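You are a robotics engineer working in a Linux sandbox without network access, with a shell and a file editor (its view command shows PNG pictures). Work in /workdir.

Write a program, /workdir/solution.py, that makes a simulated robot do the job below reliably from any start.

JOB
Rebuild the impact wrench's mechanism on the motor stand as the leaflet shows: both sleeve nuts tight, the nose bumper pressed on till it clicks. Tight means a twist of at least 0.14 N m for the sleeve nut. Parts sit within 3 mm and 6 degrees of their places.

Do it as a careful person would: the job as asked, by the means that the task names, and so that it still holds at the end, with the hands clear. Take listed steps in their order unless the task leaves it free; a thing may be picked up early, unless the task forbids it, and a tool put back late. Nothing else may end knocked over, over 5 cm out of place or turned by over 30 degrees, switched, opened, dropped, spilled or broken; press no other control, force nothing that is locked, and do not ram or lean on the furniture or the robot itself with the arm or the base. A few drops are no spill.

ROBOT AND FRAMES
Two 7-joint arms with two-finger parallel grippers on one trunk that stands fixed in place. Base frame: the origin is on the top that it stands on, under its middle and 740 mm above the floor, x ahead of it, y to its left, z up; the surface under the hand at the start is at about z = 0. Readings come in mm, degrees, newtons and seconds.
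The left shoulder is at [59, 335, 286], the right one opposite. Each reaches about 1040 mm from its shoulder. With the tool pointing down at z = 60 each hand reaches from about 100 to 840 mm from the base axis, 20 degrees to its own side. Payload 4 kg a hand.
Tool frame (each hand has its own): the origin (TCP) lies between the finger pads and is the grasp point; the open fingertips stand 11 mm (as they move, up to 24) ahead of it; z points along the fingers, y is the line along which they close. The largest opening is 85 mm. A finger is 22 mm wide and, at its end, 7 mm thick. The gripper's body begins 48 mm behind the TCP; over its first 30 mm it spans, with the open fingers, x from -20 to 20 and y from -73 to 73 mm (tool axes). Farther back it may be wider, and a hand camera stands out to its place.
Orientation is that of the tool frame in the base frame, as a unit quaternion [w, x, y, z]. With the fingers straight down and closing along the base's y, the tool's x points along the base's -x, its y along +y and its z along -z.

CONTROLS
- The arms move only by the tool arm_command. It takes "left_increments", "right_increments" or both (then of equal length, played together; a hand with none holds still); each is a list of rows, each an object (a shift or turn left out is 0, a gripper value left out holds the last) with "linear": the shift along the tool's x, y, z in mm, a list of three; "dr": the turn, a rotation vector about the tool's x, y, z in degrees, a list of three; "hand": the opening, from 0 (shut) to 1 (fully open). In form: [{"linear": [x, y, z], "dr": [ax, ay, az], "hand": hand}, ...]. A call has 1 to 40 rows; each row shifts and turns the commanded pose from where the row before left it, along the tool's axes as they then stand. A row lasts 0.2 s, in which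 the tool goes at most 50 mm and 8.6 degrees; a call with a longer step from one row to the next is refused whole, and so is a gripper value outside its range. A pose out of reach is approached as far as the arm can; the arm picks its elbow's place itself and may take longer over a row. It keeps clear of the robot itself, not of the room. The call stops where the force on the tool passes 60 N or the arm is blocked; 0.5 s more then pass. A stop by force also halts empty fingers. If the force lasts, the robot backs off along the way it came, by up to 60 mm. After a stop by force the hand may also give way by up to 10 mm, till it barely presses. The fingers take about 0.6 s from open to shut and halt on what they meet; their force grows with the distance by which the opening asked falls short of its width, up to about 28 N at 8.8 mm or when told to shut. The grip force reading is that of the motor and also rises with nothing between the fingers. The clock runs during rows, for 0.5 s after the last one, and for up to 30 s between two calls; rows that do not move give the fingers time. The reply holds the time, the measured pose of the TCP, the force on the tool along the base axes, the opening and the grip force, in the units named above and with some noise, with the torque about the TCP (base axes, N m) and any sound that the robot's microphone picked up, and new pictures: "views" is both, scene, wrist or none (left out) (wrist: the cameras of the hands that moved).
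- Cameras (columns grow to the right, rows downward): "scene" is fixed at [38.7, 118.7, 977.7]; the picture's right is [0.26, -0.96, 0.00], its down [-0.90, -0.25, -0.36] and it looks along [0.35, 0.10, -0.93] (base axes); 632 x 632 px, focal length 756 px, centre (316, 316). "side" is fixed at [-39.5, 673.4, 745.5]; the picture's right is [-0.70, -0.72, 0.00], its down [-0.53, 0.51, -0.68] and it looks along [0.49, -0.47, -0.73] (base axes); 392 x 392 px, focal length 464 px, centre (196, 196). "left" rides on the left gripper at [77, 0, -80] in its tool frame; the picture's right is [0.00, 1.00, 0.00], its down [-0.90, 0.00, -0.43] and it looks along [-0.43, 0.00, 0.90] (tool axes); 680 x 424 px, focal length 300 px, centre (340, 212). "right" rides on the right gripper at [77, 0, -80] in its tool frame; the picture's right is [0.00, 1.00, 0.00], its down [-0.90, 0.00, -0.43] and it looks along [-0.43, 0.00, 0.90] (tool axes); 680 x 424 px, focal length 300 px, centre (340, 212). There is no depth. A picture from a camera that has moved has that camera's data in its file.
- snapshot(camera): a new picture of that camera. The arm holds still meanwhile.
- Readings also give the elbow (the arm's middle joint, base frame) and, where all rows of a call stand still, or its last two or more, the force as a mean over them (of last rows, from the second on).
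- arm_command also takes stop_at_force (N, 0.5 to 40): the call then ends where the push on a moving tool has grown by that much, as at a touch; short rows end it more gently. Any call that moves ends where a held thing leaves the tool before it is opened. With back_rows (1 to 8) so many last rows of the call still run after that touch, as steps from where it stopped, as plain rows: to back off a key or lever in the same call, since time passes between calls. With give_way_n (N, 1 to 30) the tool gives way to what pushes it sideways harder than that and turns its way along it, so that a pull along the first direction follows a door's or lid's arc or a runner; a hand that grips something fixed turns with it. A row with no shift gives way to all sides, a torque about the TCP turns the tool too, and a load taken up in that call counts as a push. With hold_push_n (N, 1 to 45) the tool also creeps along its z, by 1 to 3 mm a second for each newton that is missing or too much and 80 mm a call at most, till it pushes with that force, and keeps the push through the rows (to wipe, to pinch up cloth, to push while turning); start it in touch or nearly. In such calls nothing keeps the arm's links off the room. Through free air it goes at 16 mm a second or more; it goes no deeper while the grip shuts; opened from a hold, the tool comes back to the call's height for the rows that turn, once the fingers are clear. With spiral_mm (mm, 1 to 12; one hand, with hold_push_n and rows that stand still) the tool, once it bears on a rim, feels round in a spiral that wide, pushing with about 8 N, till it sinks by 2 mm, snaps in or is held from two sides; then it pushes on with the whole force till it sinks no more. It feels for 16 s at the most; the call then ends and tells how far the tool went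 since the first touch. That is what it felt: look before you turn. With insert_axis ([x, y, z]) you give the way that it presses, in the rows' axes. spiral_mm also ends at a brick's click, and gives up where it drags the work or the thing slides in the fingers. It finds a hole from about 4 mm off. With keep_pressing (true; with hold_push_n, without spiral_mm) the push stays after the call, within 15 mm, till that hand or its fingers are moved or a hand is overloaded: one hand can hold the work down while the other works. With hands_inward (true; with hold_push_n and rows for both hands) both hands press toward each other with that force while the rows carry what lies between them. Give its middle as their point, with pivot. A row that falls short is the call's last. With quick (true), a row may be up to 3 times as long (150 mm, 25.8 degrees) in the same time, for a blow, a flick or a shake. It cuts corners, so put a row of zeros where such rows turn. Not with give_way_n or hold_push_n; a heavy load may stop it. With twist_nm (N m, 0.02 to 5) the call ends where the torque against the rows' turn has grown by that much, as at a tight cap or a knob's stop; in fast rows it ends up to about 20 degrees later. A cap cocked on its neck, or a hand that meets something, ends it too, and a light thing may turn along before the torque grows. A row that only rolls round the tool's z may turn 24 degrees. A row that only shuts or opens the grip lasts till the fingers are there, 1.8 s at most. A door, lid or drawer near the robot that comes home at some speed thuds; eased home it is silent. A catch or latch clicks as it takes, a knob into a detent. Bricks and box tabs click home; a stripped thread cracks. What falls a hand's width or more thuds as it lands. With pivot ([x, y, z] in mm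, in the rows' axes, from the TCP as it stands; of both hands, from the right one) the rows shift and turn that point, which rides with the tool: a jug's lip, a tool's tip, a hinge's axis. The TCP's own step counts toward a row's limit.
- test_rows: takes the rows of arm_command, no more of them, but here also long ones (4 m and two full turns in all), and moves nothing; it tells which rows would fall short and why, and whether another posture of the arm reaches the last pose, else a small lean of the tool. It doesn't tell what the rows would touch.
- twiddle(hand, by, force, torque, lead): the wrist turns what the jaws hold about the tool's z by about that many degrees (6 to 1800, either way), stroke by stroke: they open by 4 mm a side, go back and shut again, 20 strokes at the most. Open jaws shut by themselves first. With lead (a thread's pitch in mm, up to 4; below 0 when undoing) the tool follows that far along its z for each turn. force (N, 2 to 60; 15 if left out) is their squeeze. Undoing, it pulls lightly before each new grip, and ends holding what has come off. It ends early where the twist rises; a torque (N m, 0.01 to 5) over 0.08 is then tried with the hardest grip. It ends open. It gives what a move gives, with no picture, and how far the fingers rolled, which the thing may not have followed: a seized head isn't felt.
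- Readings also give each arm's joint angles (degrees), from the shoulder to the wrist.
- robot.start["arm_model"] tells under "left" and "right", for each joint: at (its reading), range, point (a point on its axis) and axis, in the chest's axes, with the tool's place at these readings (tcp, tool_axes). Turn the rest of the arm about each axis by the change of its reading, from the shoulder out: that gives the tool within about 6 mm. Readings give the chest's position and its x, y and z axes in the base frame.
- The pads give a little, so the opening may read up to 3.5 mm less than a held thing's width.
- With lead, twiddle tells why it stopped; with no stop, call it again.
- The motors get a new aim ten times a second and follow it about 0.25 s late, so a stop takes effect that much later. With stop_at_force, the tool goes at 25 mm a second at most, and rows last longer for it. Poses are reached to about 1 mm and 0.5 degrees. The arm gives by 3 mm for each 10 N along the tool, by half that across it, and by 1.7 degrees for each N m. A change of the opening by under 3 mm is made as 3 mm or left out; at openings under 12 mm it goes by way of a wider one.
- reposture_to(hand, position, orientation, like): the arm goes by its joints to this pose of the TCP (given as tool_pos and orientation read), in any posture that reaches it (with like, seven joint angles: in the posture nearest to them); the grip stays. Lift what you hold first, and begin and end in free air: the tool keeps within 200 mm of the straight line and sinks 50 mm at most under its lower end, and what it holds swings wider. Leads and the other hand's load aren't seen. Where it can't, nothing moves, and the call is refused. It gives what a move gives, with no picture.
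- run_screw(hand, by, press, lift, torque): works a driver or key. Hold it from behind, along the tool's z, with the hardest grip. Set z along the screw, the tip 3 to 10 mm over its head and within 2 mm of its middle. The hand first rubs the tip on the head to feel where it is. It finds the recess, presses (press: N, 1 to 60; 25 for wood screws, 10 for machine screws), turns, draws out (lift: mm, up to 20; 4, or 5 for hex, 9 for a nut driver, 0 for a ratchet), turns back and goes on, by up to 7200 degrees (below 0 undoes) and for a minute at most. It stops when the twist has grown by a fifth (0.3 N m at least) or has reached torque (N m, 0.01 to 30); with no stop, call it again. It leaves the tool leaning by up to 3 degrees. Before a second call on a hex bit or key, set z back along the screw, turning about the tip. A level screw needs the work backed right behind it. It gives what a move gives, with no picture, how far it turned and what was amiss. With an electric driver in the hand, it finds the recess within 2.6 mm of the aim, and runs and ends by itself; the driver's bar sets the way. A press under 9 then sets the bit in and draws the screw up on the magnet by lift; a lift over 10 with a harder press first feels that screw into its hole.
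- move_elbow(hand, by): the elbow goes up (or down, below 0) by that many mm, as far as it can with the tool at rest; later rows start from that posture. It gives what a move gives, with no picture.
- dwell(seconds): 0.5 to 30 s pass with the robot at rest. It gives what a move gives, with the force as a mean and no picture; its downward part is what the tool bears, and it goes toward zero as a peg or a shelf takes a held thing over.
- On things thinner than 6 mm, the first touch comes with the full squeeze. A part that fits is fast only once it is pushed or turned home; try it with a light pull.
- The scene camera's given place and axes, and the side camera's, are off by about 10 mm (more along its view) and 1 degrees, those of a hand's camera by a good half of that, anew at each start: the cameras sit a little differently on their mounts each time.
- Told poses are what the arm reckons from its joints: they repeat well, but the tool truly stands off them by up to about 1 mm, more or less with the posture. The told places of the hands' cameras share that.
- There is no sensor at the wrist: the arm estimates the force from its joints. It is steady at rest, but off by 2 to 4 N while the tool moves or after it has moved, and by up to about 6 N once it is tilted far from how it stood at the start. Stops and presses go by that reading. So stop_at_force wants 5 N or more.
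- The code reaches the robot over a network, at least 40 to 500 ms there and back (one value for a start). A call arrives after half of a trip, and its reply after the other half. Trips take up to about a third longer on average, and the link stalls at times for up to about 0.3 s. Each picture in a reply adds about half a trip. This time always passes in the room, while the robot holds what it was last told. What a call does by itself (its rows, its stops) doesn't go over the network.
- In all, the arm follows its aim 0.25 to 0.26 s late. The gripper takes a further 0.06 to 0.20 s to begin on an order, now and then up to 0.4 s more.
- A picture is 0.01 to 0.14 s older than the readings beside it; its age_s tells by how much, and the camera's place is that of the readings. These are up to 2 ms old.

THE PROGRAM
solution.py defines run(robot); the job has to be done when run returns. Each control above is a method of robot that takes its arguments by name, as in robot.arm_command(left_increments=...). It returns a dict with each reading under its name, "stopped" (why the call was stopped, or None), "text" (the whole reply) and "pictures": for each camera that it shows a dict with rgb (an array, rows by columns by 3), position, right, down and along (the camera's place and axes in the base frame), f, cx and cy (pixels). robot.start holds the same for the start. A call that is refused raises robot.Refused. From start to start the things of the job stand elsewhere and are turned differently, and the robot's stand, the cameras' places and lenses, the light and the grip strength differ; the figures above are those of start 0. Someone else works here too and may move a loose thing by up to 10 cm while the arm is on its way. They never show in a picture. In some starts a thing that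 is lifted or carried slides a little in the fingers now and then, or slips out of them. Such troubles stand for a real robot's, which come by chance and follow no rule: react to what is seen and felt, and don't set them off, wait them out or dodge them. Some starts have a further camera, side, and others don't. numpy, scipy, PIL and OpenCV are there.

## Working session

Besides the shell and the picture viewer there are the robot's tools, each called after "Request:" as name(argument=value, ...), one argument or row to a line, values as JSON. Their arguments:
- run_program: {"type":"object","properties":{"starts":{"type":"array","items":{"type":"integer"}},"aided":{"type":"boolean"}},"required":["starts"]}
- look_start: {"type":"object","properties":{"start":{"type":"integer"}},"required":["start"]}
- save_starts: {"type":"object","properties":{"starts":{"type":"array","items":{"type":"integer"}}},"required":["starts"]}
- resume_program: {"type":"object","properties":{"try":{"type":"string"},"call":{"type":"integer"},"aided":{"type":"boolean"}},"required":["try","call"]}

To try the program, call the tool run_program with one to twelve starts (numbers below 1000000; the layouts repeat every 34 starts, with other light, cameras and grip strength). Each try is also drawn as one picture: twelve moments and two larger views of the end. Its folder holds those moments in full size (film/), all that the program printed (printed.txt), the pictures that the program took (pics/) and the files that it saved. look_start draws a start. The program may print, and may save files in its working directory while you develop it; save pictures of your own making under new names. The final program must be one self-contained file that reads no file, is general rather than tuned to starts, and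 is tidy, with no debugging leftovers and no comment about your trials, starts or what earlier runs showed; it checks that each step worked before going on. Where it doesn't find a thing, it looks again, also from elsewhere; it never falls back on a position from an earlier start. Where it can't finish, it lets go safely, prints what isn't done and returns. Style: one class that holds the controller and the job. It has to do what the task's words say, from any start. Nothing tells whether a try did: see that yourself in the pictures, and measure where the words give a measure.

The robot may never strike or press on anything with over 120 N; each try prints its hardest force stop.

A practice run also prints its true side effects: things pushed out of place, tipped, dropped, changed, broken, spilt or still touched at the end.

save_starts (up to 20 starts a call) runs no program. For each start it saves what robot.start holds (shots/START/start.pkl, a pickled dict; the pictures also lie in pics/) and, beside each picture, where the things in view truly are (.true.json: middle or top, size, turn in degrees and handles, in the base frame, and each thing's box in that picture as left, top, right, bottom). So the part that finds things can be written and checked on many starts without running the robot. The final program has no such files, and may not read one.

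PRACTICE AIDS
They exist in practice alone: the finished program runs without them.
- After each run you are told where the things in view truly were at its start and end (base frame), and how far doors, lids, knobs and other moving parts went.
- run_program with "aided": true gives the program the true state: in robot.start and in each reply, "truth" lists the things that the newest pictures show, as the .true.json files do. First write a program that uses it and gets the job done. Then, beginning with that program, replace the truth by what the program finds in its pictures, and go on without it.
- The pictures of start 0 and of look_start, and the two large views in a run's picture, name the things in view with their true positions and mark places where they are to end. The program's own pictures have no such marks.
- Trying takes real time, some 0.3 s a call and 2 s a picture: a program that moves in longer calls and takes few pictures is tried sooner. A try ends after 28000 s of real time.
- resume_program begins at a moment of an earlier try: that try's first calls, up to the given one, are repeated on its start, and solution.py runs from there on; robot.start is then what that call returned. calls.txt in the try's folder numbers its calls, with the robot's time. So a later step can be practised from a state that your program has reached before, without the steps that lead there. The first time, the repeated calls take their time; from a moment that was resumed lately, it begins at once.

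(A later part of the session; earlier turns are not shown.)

Request:
run_program(
  starts=[68,72,75,81,83,91],
)

```text
start 68: the program ran to its end; ended at 1258 s after 521 calls; force stops 0; side effects: none; picture: runs/040_start68/film.png
truly, at the start (base frame, mm): motor stand middle [369.0, 150.0, 57.0], turned 170.0 degrees; sun gear middle [279.0, 449.0, 18.0], turned 45.0 degrees; planet gear middle [146.0, 383.0, 6.0], turned -17.0 degrees; planet gear middle [295.0, 245.0, 18.0], turned -115.0 degrees; planet gear middle [238.0, 343.0, 18.0], turned 1.0 degrees; ring gear middle [360.0, 290.0, 18.0], turned 136.0 degrees; cam shaft middle [399.0, 377.0, 43.0], turned 25.0 degrees; spring seat middle [264.0, 394.0, 19.0], turned -150.0 degrees; hammer spring middle [466.0, 340.0, 23.0], turned -104.0 degrees; impact hammer middle [533.0, 419.0, 14.0], turned -106.0 degrees; square drive anvil middle [238.0, -116.0, 37.0], turned -170.0 degrees; bronze bushing middle [213.0, -4.0, 13.0], turned -95.0 degrees; hammer case middle [446.0, -26.0, 60.0], turned -90.0 degrees; sleeve nut middle [358.0, 24.0, 55.0], turned -90.0 degrees; sleeve nut middle [358.0, -46.0, 55.0], turned -90.0 degrees; nose bumper middle [305.0, -7.0, 19.0], turned -138.0 degrees
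truly, at the end (base frame, mm): motor stand middle [369.0, 150.0, 57.0], turned 169.0 degrees; sun gear middle [369.0, 150.0, 88.0], turned 45.0 degrees; planet gear middle [358.0, 160.0, 88.0], turned -149.0 degrees; planet gear middle [366.0, 136.0, 88.0], turned -4.0 degrees; planet gear middle [383.0, 155.0, 88.0], turned 110.0 degrees; ring gear middle [369.0, 150.0, 88.0], turned -24.0 degrees; cam shaft middle [369.0, 150.0, 125.0], turned 170.0 degrees; spring seat middle [369.0, 150.0, 106.0], turned -115.0 degrees; hammer spring middle [369.0, 151.0, 115.0], turned -142.0 degrees; impact hammer middle [369.0, 150.0, 140.0], turned -10.0 degrees; square drive anvil middle [369.0, 151.0, 172.0], turned -10.0 degrees; bronze bushing middle [369.0, 151.0, 161.0], turned -36.0 degrees; hammer case middle [368.0, 150.0, 130.0], turned 169.0 degrees; sleeve nut middle [414.0, 142.0, 131.0], turned 55.0 degrees; sleeve nut middle [324.0, 159.0, 131.0], turned 33.0 degrees; nose bumper middle [368.0, 150.0, 173.0], turned -12.0 degrees
Done.

start 72: the program ran to its end; ended at 1158 s after 491 calls; force stops 0; side effects: none; picture: runs/040_start72/film.png
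truly, at the start (base frame, mm): motor stand middle [381.0, 164.0, 57.0], turned -90.0 degrees; sun gear middle [310.0, 534.0, 6.0], turned 20.0 degrees; planet gear middle [318.0, 478.0, 18.0], turned -150.0 degrees; planet gear middle [156.0, 452.0, 6.0], turned 68.0 degrees; planet gear middle [376.0, 488.0, 18.0], turned 66.0 degrees; ring gear middle [483.0, 114.0, 18.0], turned -166.0 degrees; cam shaft middle [389.0, 328.0, 43.0], turned 141.0 degrees; spring seat middle [269.0, 238.0, 19.0], turned 114.0 degrees; hammer spring middle [482.0, 204.0, 23.0], turned -13.0 degrees; impact hammer middle [456.0, 414.0, 26.0], turned -131.0 degrees; square drive anvil middle [197.0, -15.0, 25.0], turned -121.0 degrees; bronze bushing middle [260.0, -110.0, 18.0], turned 81.0 degrees; hammer case middle [446.0, -6.0, 60.0], turned -172.0 degrees; sleeve nut middle [358.0, 24.0, 55.0], turned -90.0 degrees; sleeve nut middle [358.0, -46.0, 55.0], turned -90.0 degrees; nose bumper middle [166.0, 51.0, 7.0], turned -137.0 degrees
truly, at the end (base frame, mm): motor stand middle [381.0, 164.0, 57.0], turned -90.0 degrees; planet gear middle [374.0, 152.0, 88.0], turned 42.0 degrees; ring gear middle [381.0, 165.0, 88.0], turned -115.0 degrees; cam shaft middle [381.0, 164.0, 125.0], turned -90.0 degrees; spring seat middle [380.0, 164.0, 106.0], turned -96.0 degrees; hammer spring middle [380.0, 164.0, 115.0], turned -154.0 degrees; impact hammer middle [381.0, 165.0, 140.0], turned -90.0 degrees; square drive anvil middle [381.0, 165.0, 172.0], turned -90.0 degrees; bronze bushing middle [381.0, 165.0, 161.0], turned -79.0 degrees; hammer case middle [381.0, 164.0, 130.0], turned 90.0 degrees; sleeve nut middle [381.0, 210.0, 131.0], turned 157.0 degrees; sleeve nut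 middle [381.0, 118.0, 131.0], turned 100.0 degrees; nose bumper middle [381.0, 164.0, 173.0], turned 167.0 degrees
cam shaft: it is no longer where it was
Done.

start 75: the program ran to its end; ended at 1317 s after 549 calls; force stops 0; side effects: none; picture: runs/040_start75/film.png
truly, at the start (base frame, mm): motor stand middle [356.0, 143.0, 57.0], turned -2.0 degrees; sun gear middle [287.0, 232.0, 18.0], turned -85.0 degrees; planet gear middle [145.0, 328.0, 6.0], turned 112.0 degrees; planet gear middle [247.0, 395.0, 18.0], turned -171.0 degrees; planet gear middle [325.0, 450.0, 18.0], turned -7.0 degrees; ring gear middle [329.0, 298.0, 18.0], turned 50.0 degrees; cam shaft middle [387.0, 388.0, 43.0], turned -66.0 degrees; spring seat middle [236.0, 456.0, 19.0], turned 150.0 degrees; hammer spring middle [466.0, 268.0, 23.0], turned 31.0 degrees; impact hammer middle [477.0, 369.0, 26.0], turned -155.0 degrees; square drive anvil middle [190.0, 24.0, 10.0], turned -113.0 degrees; bronze bushing middle [255.0, -136.0, 18.0], turned 141.0 degrees; hammer case middle [444.0, 12.0, 60.0], turned -13.0 degrees; sleeve nut middle [360.0, 17.0, 55.0], turned -90.0 degrees; sleeve nut middle [360.0, -53.0, 55.0], turned -90.0 degrees; nose bumper middle [301.0, 34.0, 19.0], turned -174.0 degrees
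truly, at the end (base frame, mm): motor stand middle [356.0, 143.0, 57.0], turned -1.0 degrees; planet gear middle [368.0, 136.0, 88.0], turned 70.0 degrees; planet gear middle [343.0, 136.0, 88.0], turned 127.0 degrees; planet gear middle [356.0, 157.0, 88.0], turned 172.0 degrees; ring gear middle [357.0, 142.0, 88.0], turned 137.0 degrees; cam shaft middle [356.0, 143.0, 125.0], turned -121.0 degrees; spring seat middle [356.0, 143.0, 106.0], turned 64.0 degrees; hammer spring middle [356.0, 143.0, 115.0], turned -86.0 degrees; impact hammer middle [356.0, 143.0, 140.0], turned -2.0 degrees; square drive anvil middle [357.0, 143.0, 172.0], turned -1.0 degrees; bronze bushing middle [357.0, 143.0, 161.0], turned -111.0 degrees; hammer case middle [356.0, 143.0, 130.0], turned -1.0 degrees; sleeve nut middle [310.0, 144.0, 131.0], turned -118.0 degrees; sleeve nut middle [402.0, 142.0, 131.0], turned -136.0 degrees; nose bumper middle [356.0, 143.0, 173.0], turned -51.0 degrees
planet gear: it is no longer where it was
Done.

start 81: the program ran to its end; ended at 1373 s after 606 calls; force stops 0; side effects: none; picture: runs/040_start81/film.png
truly, at the start (base frame, mm): motor stand middle [396.0, -38.0, 57.0], turned -84.0 degrees; sun gear middle [300.0, 259.0, 18.0], turned -151.0 degrees; planet gear middle [191.0, 165.0, 6.0], turned 125.0 degrees; planet gear middle [353.0, 338.0, 6.0], turned -42.0 degrees; planet gear middle [271.0, 26.0, 18.0], turned -138.0 degrees; ring gear middle [358.0, 109.0, 18.0], turned -90.0 degrees; cam shaft middle [358.0, 199.0, 43.0], turned -90.0 degrees; spring seat middle [119.0, 140.0, 7.0], turned 7.0 degrees; hammer spring middle [422.0, 116.0, 23.0], turned 147.0 degrees; impact hammer middle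 [423.0, 207.0, 26.0], turned 24.0 degrees; square drive anvil middle [260.0, -129.0, 37.0], turned -46.0 degrees; bronze bushing middle [301.0, -71.0, 18.0], turned 64.0 degrees; hammer case middle [446.0, -226.0, 60.0], turned -90.0 degrees; sleeve nut middle [358.0, -176.0, 55.0], turned -90.0 degrees; sleeve nut middle [358.0, -246.0, 55.0], turned -90.0 degrees; nose bumper middle [309.0, -402.0, 16.0], turned -164.0 degrees
truly, at the end (base frame, mm): motor stand middle [396.0, -38.0, 57.0], turned -84.0 degrees; planet gear middle [388.0, -26.0, 88.0], turned 105.0 degrees; planet gear middle [390.0, -51.0, 88.0], turned 117.0 degrees; planet gear middle [411.0, -37.0, 88.0], turned 41.0 degrees; ring gear middle [396.0, -39.0, 88.0], turned 140.0 degrees; cam shaft middle [396.0, -38.0, 125.0], turned 156.0 degrees; spring seat middle [396.0, -37.0, 106.0], turned 92.0 degrees; hammer spring middle [396.0, -37.0, 115.0], turned 118.0 degrees; impact hammer middle [396.0, -38.0, 140.0], turned -84.0 degrees; square drive anvil middle [396.0, -38.0, 172.0], turned 96.0 degrees; bronze bushing middle [396.0, -37.0, 161.0], turned -80.0 degrees; hammer case middle [397.0, -38.0, 130.0], turned -84.0 degrees; sleeve nut middle [391.0, 8.0, 131.0], turned -43.0 degrees; sleeve nut middle [401.0, -83.0, 131.0], turned 84.0 degrees; nose bumper middle [397.0, -38.0, 173.0], turned 166.0 degrees
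cam shaft: it is no longer where it was
cam shaft: it slipped out of the fingers
cam shaft: it will not go on
cam shaft: it slipped out of the fingers
hammer spring: it slipped out of the fingers
nose bumper: it slipped out of the fingers
Done.

start 83: the program ran to its end; ended at 1351 s after 530 calls; force stops 0; side effects: none; picture: runs/040_start83/film.png
truly, at the start (base frame, mm): motor stand middle [399.0, 129.0, 57.0], turned -171.0 degrees; sun gear middle [234.0, 362.0, 18.0], turned 110.0 degrees; planet gear middle [257.0, 253.0, 18.0], turned -104.0 degrees; planet gear middle [327.0, 537.0, 6.0], turned 127.0 degrees; planet gear middle [281.0, 304.0, 18.0], turned -125.0 degrees; ring gear middle [358.0, 309.0, 18.0], turned -90.0 degrees; cam shaft middle [335.0, 385.0, 43.0], turned 52.0 degrees; spring seat middle [377.0, 520.0, 19.0], turned -4.0 degrees; hammer spring middle [418.0, 294.0, 23.0], turned 20.0 degrees; impact hammer middle [473.0, 381.0, 26.0], turned 63.0 degrees; square drive anvil middle [341.0, -104.0, 37.0], turned 91.0 degrees; bronze bushing middle [286.0, 30.0, 18.0], turned -83.0 degrees; hammer case middle [446.0, -26.0, 60.0], turned -90.0 degrees; sleeve nut middle [358.0, 24.0, 55.0], turned -90.0 degrees; sleeve nut middle [358.0, -46.0, 55.0], turned -90.0 degrees; nose bumper middle [129.0, 86.0, 7.0], turned -45.0 degrees
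truly, at the end (base frame, mm): motor stand middle [399.0, 129.0, 57.0], turned -171.0 degrees; sun gear middle [399.0, 129.0, 88.0], turned 70.0 degrees; planet gear middle [401.0, 115.0, 88.0], turned 84.0 degrees; planet gear middle [385.0, 134.0, 88.0], turned 17.0 degrees; planet gear middle [410.0, 138.0, 88.0], turned 24.0 degrees; ring gear middle [398.0, 129.0, 88.0], turned 168.0 degrees; cam shaft middle [399.0, 129.0, 125.0], turned -51.0 degrees; spring seat middle [398.0, 130.0, 106.0], turned 86.0 degrees; hammer spring middle [399.0, 130.0, 115.0], turned 151.0 degrees; impact hammer middle [398.0, 129.0, 140.0], turned -171.0 degrees; square drive anvil middle [399.0, 129.0, 172.0], turned -170.0 degrees; bronze bushing middle [399.0, 130.0, 161.0], turned -75.0 degrees; hammer case middle [399.0, 129.0, 130.0], turned -171.0 degrees; sleeve nut middle [444.0, 136.0, 131.0], turned 127.0 degrees; sleeve nut middle [354.0, 122.0, 131.0], turned -123.0 degrees; nose bumper middle [399.0, 129.0, 173.0], turned 18.0 degrees
Done.

start 91: the program ran to its end; ended at 1354 s after 564 calls; force stops 0; side effects: none; picture: runs/040_start91/film.png
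truly, at the start (base frame, mm): motor stand middle [381.0, -36.0, 57.0], turned -90.0 degrees; sun gear middle [163.0, 143.0, 6.0], turned 178.0 degrees; planet gear middle [267.0, 190.0, 18.0], turned 72.0 degrees; planet gear middle [370.0, 339.0, 6.0], turned 22.0 degrees; planet gear middle [340.0, 333.0, 8.0], turned -1.0 degrees; ring gear middle [405.0, 114.0, 18.0], turned 173.0 degrees; cam shaft middle [442.0, 214.0, 43.0], turned 153.0 degrees; spring seat middle [84.0, 139.0, 7.0], turned -94.0 degrees; hammer spring middle [479.0, -68.0, 23.0], turned -158.0 degrees; impact hammer middle [474.0, 58.0, 26.0], turned 87.0 degrees; square drive anvil middle [289.0, -79.0, 37.0], turned 32.0 degrees; bronze bushing middle [299.0, -142.0, 18.0], turned 180.0 degrees; hammer case middle [446.0, -226.0, 60.0], turned -90.0 degrees; sleeve nut middle [358.0, -176.0, 55.0], turned -90.0 degrees; sleeve nut middle [358.0, -246.0, 55.0], turned -90.0 degrees; nose bumper middle [220.0, -350.0, 16.0], turned 165.0 degrees
truly, at the end (base frame, mm): motor stand middle [381.0, -36.0, 57.0], turned -90.0 degrees; sun gear middle [381.0, -36.0, 88.0], turned 45.0 degrees; planet gear middle [396.0, -36.0, 88.0], turned -155.0 degrees; planet gear middle [374.0, -24.0, 88.0], turned 173.0 degrees; planet gear middle [374.0, -49.0, 88.0], turned -23.0 degrees; ring gear middle [381.0, -36.0, 88.0], turned 122.0 degrees; cam shaft middle [381.0, -36.0, 125.0], turned 30.0 degrees; spring seat middle [381.0, -36.0, 106.0], turned -30.0 degrees; hammer spring middle [381.0, -37.0, 115.0], turned -40.0 degrees; impact hammer middle [381.0, -36.0, 140.0], turned -90.0 degrees; square drive anvil middle [381.0, -36.0, 172.0], turned -89.0 degrees; bronze bushing middle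 [382.0, -36.0, 161.0], turned -179.0 degrees; hammer case middle [381.0, -36.0, 130.0], turned -90.0 degrees; sleeve nut middle [381.0, 10.0, 131.0], turned 138.0 degrees; sleeve nut middle [381.0, -82.0, 131.0], turned -96.0 degrees; nose bumper middle [381.0, -36.0, 173.0], turned 80.0 degrees
sleeve nut: it slipped out of the fingers
Done.
```

Request:
run_program(
  starts=[128,96,98,99,101,100],
)

```text
start 128: the program ran to its end; ended at 1725 s after 670 calls; force stops 0; side effects: none; picture: runs/041_start128/film.png
truly, at the start (base frame, mm): motor stand middle [367.0, 33.0, 57.0], turned 1.0 degrees; sun gear middle [293.0, 240.0, 18.0], turned -96.0 degrees; planet gear middle [299.0, 149.0, 18.0], turned -161.0 degrees; planet gear middle [213.0, 258.0, 6.0], turned -141.0 degrees; planet gear middle [323.0, 354.0, 18.0], turned -62.0 degrees; ring gear middle [394.0, 203.0, 18.0], turned -174.0 degrees; cam shaft middle [388.0, 281.0, 43.0], turned 15.0 degrees; spring seat middle [381.0, 438.0, 13.0], turned 99.0 degrees; hammer spring middle [445.0, 144.0, 23.0], turned 91.0 degrees; impact hammer middle [490.0, 284.0, 26.0], turned -83.0 degrees; square drive anvil middle [365.0, -330.0, 11.0], turned 8.0 degrees; bronze bushing middle [303.0, -153.0, 18.0], turned -70.0 degrees; hammer case middle [435.0, -118.0, 60.0], turned 71.0 degrees; sleeve nut middle [358.0, -76.0, 55.0], turned -90.0 degrees; sleeve nut middle [358.0, -146.0, 55.0], turned -90.0 degrees; nose bumper middle [116.0, -42.0, 7.0], turned 177.0 degrees
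truly, at the end (base frame, mm): motor stand middle [367.0, 33.0, 57.0], turned 1.0 degrees; planet gear middle [367.0, 47.0, 88.0], turned 10.0 degrees; planet gear middle [355.0, 26.0, 88.0], turned 122.0 degrees; planet gear middle [380.0, 26.0, 88.0], turned -11.0 degrees; ring gear middle [368.0, 32.0, 88.0], turned -138.0 degrees; cam shaft middle [367.0, 33.0, 125.0], turned 1.0 degrees; spring seat middle [368.0, 33.0, 106.0], turned -80.0 degrees; hammer spring middle [367.0, 33.0, 115.0], turned 45.0 degrees; impact hammer middle [368.0, 33.0, 140.0], turned -179.0 degrees; square drive anvil middle [367.0, 33.0, 172.0], turned 2.0 degrees; bronze bushing middle [367.0, 33.0, 161.0], turned 15.0 degrees; hammer case middle [367.0, 33.0, 130.0], turned 0.0 degrees; sleeve nut middle [321.0, 32.0, 131.0], turned 99.0 degrees; sleeve nut middle [413.0, 34.0, 131.0], turned 58.0 degrees; nose bumper middle [367.0, 33.0, 173.0], turned -60.0 degrees
impact hammer: it slipped out of the fingers
hammer case: it slipped out of the fingers
Done.

start 96: the program ran to its end; ended at 1229 s after 471 calls; force stops 0; side effects: none; picture: runs/041_start96/film.png
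truly, at the start (base frame, mm): motor stand middle [401.0, 192.0, 57.0], turned 110.0 degrees; sun gear middle [273.0, 421.0, 18.0], turned -176.0 degrees; planet gear middle [345.0, 517.0, 18.0], turned 80.0 degrees; planet gear middle [300.0, 230.0, 18.0], turned 148.0 degrees; planet gear middle [303.0, 482.0, 18.0], turned -110.0 degrees; ring gear middle [366.0, 324.0, 18.0], turned -173.0 degrees; cam shaft middle [345.0, 414.0, 43.0], turned 7.0 degrees; spring seat middle [215.0, 374.0, 14.0], turned 124.0 degrees; hammer spring middle [488.0, 313.0, 23.0], turned -41.0 degrees; impact hammer middle [494.0, 411.0, 26.0], turned -175.0 degrees; square drive anvil middle [288.0, 126.0, 37.0], turned 44.0 degrees; bronze bushing middle [283.0, 61.0, 18.0], turned 125.0 degrees; hammer case middle [446.0, -26.0, 60.0], turned -90.0 degrees; sleeve nut middle [358.0, 24.0, 55.0], turned -90.0 degrees; sleeve nut middle [358.0, -46.0, 55.0], turned -90.0 degrees; nose bumper middle [151.0, 127.0, 7.0], turned 127.0 degrees
truly, at the end (base frame, mm): motor stand middle [401.0, 192.0, 57.0], turned 110.0 degrees; sun gear middle [401.0, 193.0, 88.0], turned -85.0 degrees; planet gear middle [403.0, 207.0, 88.0], turned 22.0 degrees; planet gear middle [387.0, 187.0, 88.0], turned 159.0 degrees; planet gear middle [412.0, 183.0, 88.0], turned 122.0 degrees; ring gear middle [400.0, 193.0, 88.0], turned 71.0 degrees; cam shaft middle [400.0, 193.0, 125.0], turned -130.0 degrees; spring seat middle [400.0, 193.0, 106.0], turned -84.0 degrees; hammer spring middle [400.0, 193.0, 115.0], turned -76.0 degrees; impact hammer middle [400.0, 193.0, 140.0], turned -70.0 degrees; square drive anvil middle [401.0, 193.0, 172.0], turned -70.0 degrees; bronze bushing middle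 [401.0, 193.0, 161.0], turned 46.0 degrees; hammer case middle [400.0, 193.0, 130.0], turned 110.0 degrees; sleeve nut middle [417.0, 149.0, 131.0], turned -5.0 degrees; sleeve nut middle [385.0, 235.0, 131.0], turned 177.0 degrees; nose bumper middle [400.0, 193.0, 173.0], turned 100.0 degrees
Done.

start 98: the program ran to its end; ended at 1384 s after 537 calls; force stops 0; side effects: none; picture: runs/041_start98/film.png
truly, at the start (base frame, mm): motor stand middle [388.0, 153.0, 57.0], turned 106.0 degrees; sun gear middle [294.0, 240.0, 18.0], turned -5.0 degrees; planet gear middle [302.0, 413.0, 18.0], turned 37.0 degrees; planet gear middle [306.0, 373.0, 18.0], turned 11.0 degrees; planet gear middle [355.0, 517.0, 18.0], turned 152.0 degrees; ring gear middle [358.0, 309.0, 18.0], turned -90.0 degrees; cam shaft middle [381.0, 403.0, 43.0], turned -158.0 degrees; spring seat middle [220.0, 431.0, 16.0], turned 64.0 degrees; hammer spring middle [486.0, 306.0, 23.0], turned -49.0 degrees; impact hammer middle [458.0, 375.0, 26.0], turned -127.0 degrees; square drive anvil middle [197.0, 106.0, 25.0], turned 98.0 degrees; bronze bushing middle [301.0, -4.0, 18.0], turned -67.0 degrees; hammer case middle [446.0, -26.0, 60.0], turned -90.0 degrees; sleeve nut middle [358.0, 24.0, 55.0], turned -90.0 degrees; sleeve nut middle [358.0, -46.0, 55.0], turned -90.0 degrees; nose bumper middle [270.0, -114.0, 19.0], turned 67.0 degrees
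truly, at the end (base frame, mm): motor stand middle [388.0, 153.0, 57.0], turned 107.0 degrees; sun gear middle [388.0, 153.0, 88.0], turned 74.0 degrees; planet gear middle [374.0, 149.0, 88.0], turned 95.0 degrees; planet gear middle [398.0, 143.0, 88.0], turned -13.0 degrees; planet gear middle [391.0, 167.0, 88.0], turned 97.0 degrees; ring gear middle [387.0, 153.0, 88.0], turned 18.0 degrees; cam shaft middle [387.0, 153.0, 125.0], turned -13.0 degrees; spring seat middle [387.0, 153.0, 106.0], turned 66.0 degrees; hammer spring middle [387.0, 153.0, 115.0], turned 7.0 degrees; impact hammer middle [387.0, 154.0, 140.0], turned -71.0 degrees; square drive anvil middle [387.0, 154.0, 172.0], turned -62.0 degrees; bronze bushing middle [387.0, 154.0, 161.0], turned 61.0 degrees; hammer case middle [388.0, 154.0, 130.0], turned -73.0 degrees; sleeve nut middle [401.0, 109.0, 131.0], turned -9.0 degrees; sleeve nut middle [375.0, 197.0, 131.0], turned -82.0 degrees; nose bumper middle [388.0, 154.0, 173.0], turned -128.0 degrees
ring gear: it slipped out of the fingers
hammer case: it will not go on
Done.

start 99: the program ran to its end; ended at 1351 s after 601 calls; force stops 0; side effects: none; picture: runs/041_start99/film.png
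truly, at the start (base frame, mm): motor stand middle [360.0, 139.0, 57.0], turned 151.0 degrees; sun gear middle [311.0, 435.0, 18.0], turned 162.0 degrees; planet gear middle [309.0, 330.0, 18.0], turned 59.0 degrees; planet gear middle [301.0, 266.0, 18.0], turned -61.0 degrees; planet gear middle [131.0, 401.0, 6.0], turned 122.0 degrees; ring gear middle [433.0, 315.0, 18.0], turned 104.0 degrees; cam shaft middle [358.0, 399.0, 43.0], turned -90.0 degrees; spring seat middle [349.0, 529.0, 16.0], turned -149.0 degrees; hammer spring middle [497.0, 132.0, 23.0], turned -100.0 degrees; impact hammer middle [426.0, 399.0, 26.0], turned 20.0 degrees; square drive anvil middle [214.0, 130.0, 33.0], turned -80.0 degrees; bronze bushing middle [183.0, 49.0, 6.0], turned -161.0 degrees; hammer case middle [473.0, -26.0, 60.0], turned -88.0 degrees; sleeve nut middle [358.0, 24.0, 55.0], turned -90.0 degrees; sleeve nut middle [358.0, -46.0, 55.0], turned -90.0 degrees; nose bumper middle [152.0, -64.0, 7.0], turned -15.0 degrees
truly, at the end (base frame, mm): motor stand middle [360.0, 139.0, 57.0], turned 151.0 degrees; sun gear middle [360.0, 139.0, 88.0], turned 44.0 degrees; planet gear middle [375.0, 139.0, 88.0], turned 108.0 degrees; planet gear middle [353.0, 127.0, 88.0], turned 73.0 degrees; planet gear middle [353.0, 151.0, 88.0], turned -166.0 degrees; ring gear middle [361.0, 139.0, 88.0], turned -61.0 degrees; cam shaft middle [360.0, 139.0, 125.0], turned 31.0 degrees; spring seat middle [361.0, 139.0, 106.0], turned 3.0 degrees; hammer spring middle [361.0, 139.0, 115.0], turned 31.0 degrees; impact hammer middle [360.0, 139.0, 140.0], turned -29.0 degrees; square drive anvil middle [360.0, 139.0, 172.0], turned 150.0 degrees; bronze bushing middle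 [361.0, 139.0, 161.0], turned -115.0 degrees; hammer case middle [360.0, 139.0, 130.0], turned -30.0 degrees; sleeve nut middle [400.0, 117.0, 131.0], turned -144.0 degrees; sleeve nut middle [320.0, 162.0, 131.0], turned 36.0 degrees; nose bumper middle [360.0, 139.0, 173.0], turned -112.0 degrees
sun gear: it slipped out of the fingers
ring gear: it slipped out of the fingers
Done.

start 101: the program ran to its end; ended at 1200 s after 507 calls; force stops 0; side effects: none; picture: runs/041_start101/film.png
truly, at the start (base frame, mm): motor stand middle [398.0, -66.0, 57.0], turned 13.0 degrees; sun gear middle [78.0, 151.0, 6.0], turned 65.0 degrees; planet gear middle [308.0, 65.0, 18.0], turned 65.0 degrees; planet gear middle [304.0, 185.0, 18.0], turned 32.0 degrees; planet gear middle [362.0, 283.0, 18.0], turned -136.0 degrees; ring gear middle [358.0, 109.0, 18.0], turned -90.0 degrees; cam shaft middle [494.0, 45.0, 43.0], turned -179.0 degrees; spring seat middle [218.0, 171.0, 15.0], turned -38.0 degrees; hammer spring middle [480.0, 101.0, 23.0], turned 113.0 degrees; impact hammer middle [368.0, 182.0, 26.0], turned -117.0 degrees; square drive anvil middle [275.0, -389.0, 37.0], turned -68.0 degrees; bronze bushing middle [240.0, -137.0, 18.0], turned 17.0 degrees; hammer case middle [446.0, -226.0, 60.0], turned -90.0 degrees; sleeve nut middle [358.0, -176.0, 55.0], turned -90.0 degrees; sleeve nut middle [358.0, -246.0, 55.0], turned -90.0 degrees; nose bumper middle [354.0, -322.0, 19.0], turned -24.0 degrees
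truly, at the end (base frame, mm): motor stand middle [398.0, -66.0, 57.0], turned 13.0 degrees; planet gear middle [395.0, -52.0, 88.0], turned -108.0 degrees; planet gear middle [388.0, -76.0, 88.0], turned -22.0 degrees; ring gear middle [399.0, -66.0, 88.0], turned -2.0 degrees; cam shaft middle [399.0, -66.0, 125.0], turned 133.0 degrees; spring seat middle [399.0, -66.0, 106.0], turned -138.0 degrees; hammer spring middle [399.0, -66.0, 115.0], turned -16.0 degrees; impact hammer middle [399.0, -66.0, 140.0], turned -167.0 degrees; square drive anvil middle [398.0, -66.0, 172.0], turned -167.0 degrees; bronze bushing middle [398.0, -66.0, 161.0], turned 29.0 degrees; hammer case middle [398.0, -66.0, 130.0], turned -168.0 degrees; sleeve nut middle [353.0, -76.0, 131.0], turned 62.0 degrees; sleeve nut middle [443.0, -56.0, 131.0], turned -43.0 degrees; nose bumper middle [398.0, -66.0, 173.0], turned 83.0 degrees
Done.

start 100: the program ran to its end; ended at 1101 s after 482 calls; force stops 0; side effects: none; picture: runs/041_start100/film.png
truly, at the start (base frame, mm): motor stand middle [362.0, -63.0, 57.0], turned -114.0 degrees; sun gear middle [184.0, 127.0, 6.0], turned -133.0 degrees; planet gear middle [319.0, 265.0, 18.0], turned 150.0 degrees; planet gear middle [235.0, 213.0, 18.0], turned 159.0 degrees; planet gear middle [279.0, 204.0, 18.0], turned 162.0 degrees; ring gear middle [355.0, 82.0, 18.0], turned -178.0 degrees; cam shaft middle [405.0, 218.0, 43.0], turned 67.0 degrees; spring seat middle [333.0, 330.0, 16.0], turned -164.0 degrees; hammer spring middle [443.0, 80.0, 23.0], turned 15.0 degrees; impact hammer middle [427.0, 149.0, 26.0], turned 95.0 degrees; square drive anvil middle [189.0, -72.0, 25.0], turned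 129.0 degrees; bronze bushing middle [259.0, -307.0, 18.0], turned 90.0 degrees; hammer case middle [446.0, -226.0, 60.0], turned -90.0 degrees; sleeve nut middle [358.0, -176.0, 55.0], turned -90.0 degrees; sleeve nut middle [358.0, -246.0, 55.0], turned -90.0 degrees; nose bumper middle [360.0, -292.0, 19.0], turned 98.0 degrees
truly, at the end (base frame, mm): motor stand middle [362.0, -63.0, 57.0], turned -114.0 degrees; sun gear middle [362.0, -63.0, 88.0], turned 145.0 degrees; planet gear middle [350.0, -71.0, 88.0], turned 51.0 degrees; planet gear middle [360.0, -49.0, 88.0], turned -65.0 degrees; planet gear middle [375.0, -69.0, 88.0], turned 160.0 degrees; ring gear middle [361.0, -63.0, 88.0], turned 68.0 degrees; cam shaft middle [361.0, -63.0, 125.0], turned 6.0 degrees; spring seat middle [361.0, -64.0, 106.0], turned 96.0 degrees; hammer spring middle [361.0, -63.0, 115.0], turned 83.0 degrees; impact hammer middle [361.0, -64.0, 140.0], turned 66.0 degrees; square drive anvil middle [361.0, -63.0, 172.0], turned 68.0 degrees; bronze bushing middle [361.0, -63.0, 161.0], turned -124.0 degrees; hammer case middle [362.0, -63.0, 130.0], turned 66.0 degrees; sleeve nut middle [381.0, -21.0, 131.0], turned 129.0 degrees; sleeve nut middle [343.0, -105.0, 131.0], turned -101.0 degrees; nose bumper middle [362.0, -63.0, 173.0], turned -140.0 degrees
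Done.
```

```bash
cd /workdir; grep -n -E '!!!|=====|plan |down at|spiral|on stand|found' runs/040_start81/log.txt | sed -n 15,90p | cut -c1-200
```

```text
50:found sun gear [300.2 259.4  18. ] 0 1.02
51:found anvil [ 260.  -129.    36.5] 0 0.96
52:found nose bumper [ 308.7 -400.6   17.3] 36 0.63
53:plan sun gear left True pitch 0 pick 0 w 11.6 23.6 merit 8.2
86:down at 0.2
89:on stand [(-0.3, 0.63), (9.7, 0.24), (15.8, -0.16)]
92:===== planet gear
93:plan planet gear left True pitch 0 pick 0 w 15.7 27.7 merit 8.0
127:down at 0.1
130:on stand [(-0.3, 0.35), (16.2, 0.04)]
133:===== planet gear
134:plan planet gear left False pitch 10 pick 10 w 14.9 26.9 merit 13.5
157:plan planet gear left True pitch 0 pick 0 w 15.7 27.7 merit 7.5
194:down at 0.2
197:on stand [(-0.2, 0.33), (16.1, 0.16)]
200:===== planet gear
201:plan planet gear left True pitch 0 pick 0 w 15.7 27.7 merit 5.6
234:down at 0.0
237:on stand [(-0.2, 0.52), (16.2, 0.19)]
240:===== ring gear
241:plan ring gear left True pitch 0 pick 0 w 54.5 66.5 merit 7.8
273:down at -0.2
276:on stand [(-0.4, 0.85), (11.1, 0.46), (16.5, 0.28)]
279:===== cam shaft
280:plan cam shaft left True pitch 0 pick 0 w 13.6 25.6 merit 21.3
288:!!! it is no longer where it was 
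301:found cam shaft [265.8 201.5  43. ] 0 1.11
302:plan cam shaft left True pitch 0 pick 0 w 13.6 25.6 merit 20.6
320:!!! it slipped out of the fingers 
334:found cam shaft [268.7 203.   43. ] 0 1.03
335:plan cam shaft left True pitch 0 pick 0 w 13.6 25.6 merit 20.6
367:down at 3.7
368:   > 419.0 l arm_com 3 {'hold_push_n': 8, 'spiral_mm': 3} [397.5 -37.7 155.9]  F [-8.2, 2.3, 10.4] Tz -0.15 w 13.6 41.4 j [32, 37, -25, 88, 17, 59, 81]  
369:spiral 3.2 None
382:down at 3.4
383:   > 442.2 l arm_com 3 {'hold_push_n': 8, 'spiral_mm': 3} [396.8 -38.3 155.6]  F [-0.5, 4.4, 7.3] Tz -0.05 w 13.6 41.3 j [32, 37, -26, 87, 17, 60, 81]  
384:spiral 2.9 None
397:down at 2.7
398:   > 465.2 l arm_com 3 {'hold_push_n': 8, 'spiral_mm': 3} [395.6 -35.  155.5]  F [7.1, -6.6, 6.3] Tz 0.0 w 13.6 41.7 j [30, 36, -27, 91, 18, 56, 81]  
399:spiral 2.8 None
402:!!! it will not go on 
420:found cam shaft [306.  183.9  43. ] 0 1.05
421:plan cam shaft left True pitch 0 pick 0 w 13.6 25.6 merit 20.9
439:!!! it slipped out of the fingers 
452:found cam shaft [306.  186.3  43. ] 0 0.98
453:plan cam shaft left True pitch 0 pick 0 w 13.6 25.6 merit 20.9
486:down at 0.1
489:on stand [(-0.1, 0.54), (4.5, 0.39)]
492:===== spring seat
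493:plan spring seat left False pitch 10 pick 10 w 19.8 31.8 merit 7.2
516:plan spring seat left True pitch 0 pick 0 w 20 32 merit 8.5
549:down at -0.0
552:on stand [(-0.3, 0.43), (47.4, -0.16), (54.4, -0.24)]
555:===== hammer spring
556:plan hammer spring left True pitch 0 pick 0 w 31.3 43.3 merit 9.3
576:!!! it slipped out of the fingers 
591:on stand [(-0.7, -0.11), (6.8, -0.18), (51.3, -0.23)]
592:found hammer spring [423.9  97.5  22.3] 0 1.3
593:plan hammer spring left True pitch 0 pick 0 w 31.3 43.3 merit 9.4
626:down at -0.4
629:on stand [(-1.0, 0.42), (7.7, 0.21), (51.0, -0.22)]
632:===== impact hammer
633:plan impact hammer left True pitch 0 pick 0 w 46 58 merit 18.2
666:down at 0.4
669:on stand [(0.1, 0.55), (21.9, 0.15), (28.8, 0.05)]
672:===== anvil
673:plan anvil right True pitch 0 pick 0 w 18 30 merit 18.9
711:down at -0.8
714:on stand [(-0.8, 0.6), (6.0, 0.35)]
717:===== bronze bushing
718:plan bronze bushing right True pitch 0 pick 0 w 26 38 merit 7.8
752:down at -0.8
755:on stand [(-0.1, 0.31), (23.6, -0.08), (40.7, -0.08)]
758:===== hammer case
759:plan hammer case right True pitch 0 pick 0 w 33 45 merit 13.5
792:down at 0.2
```

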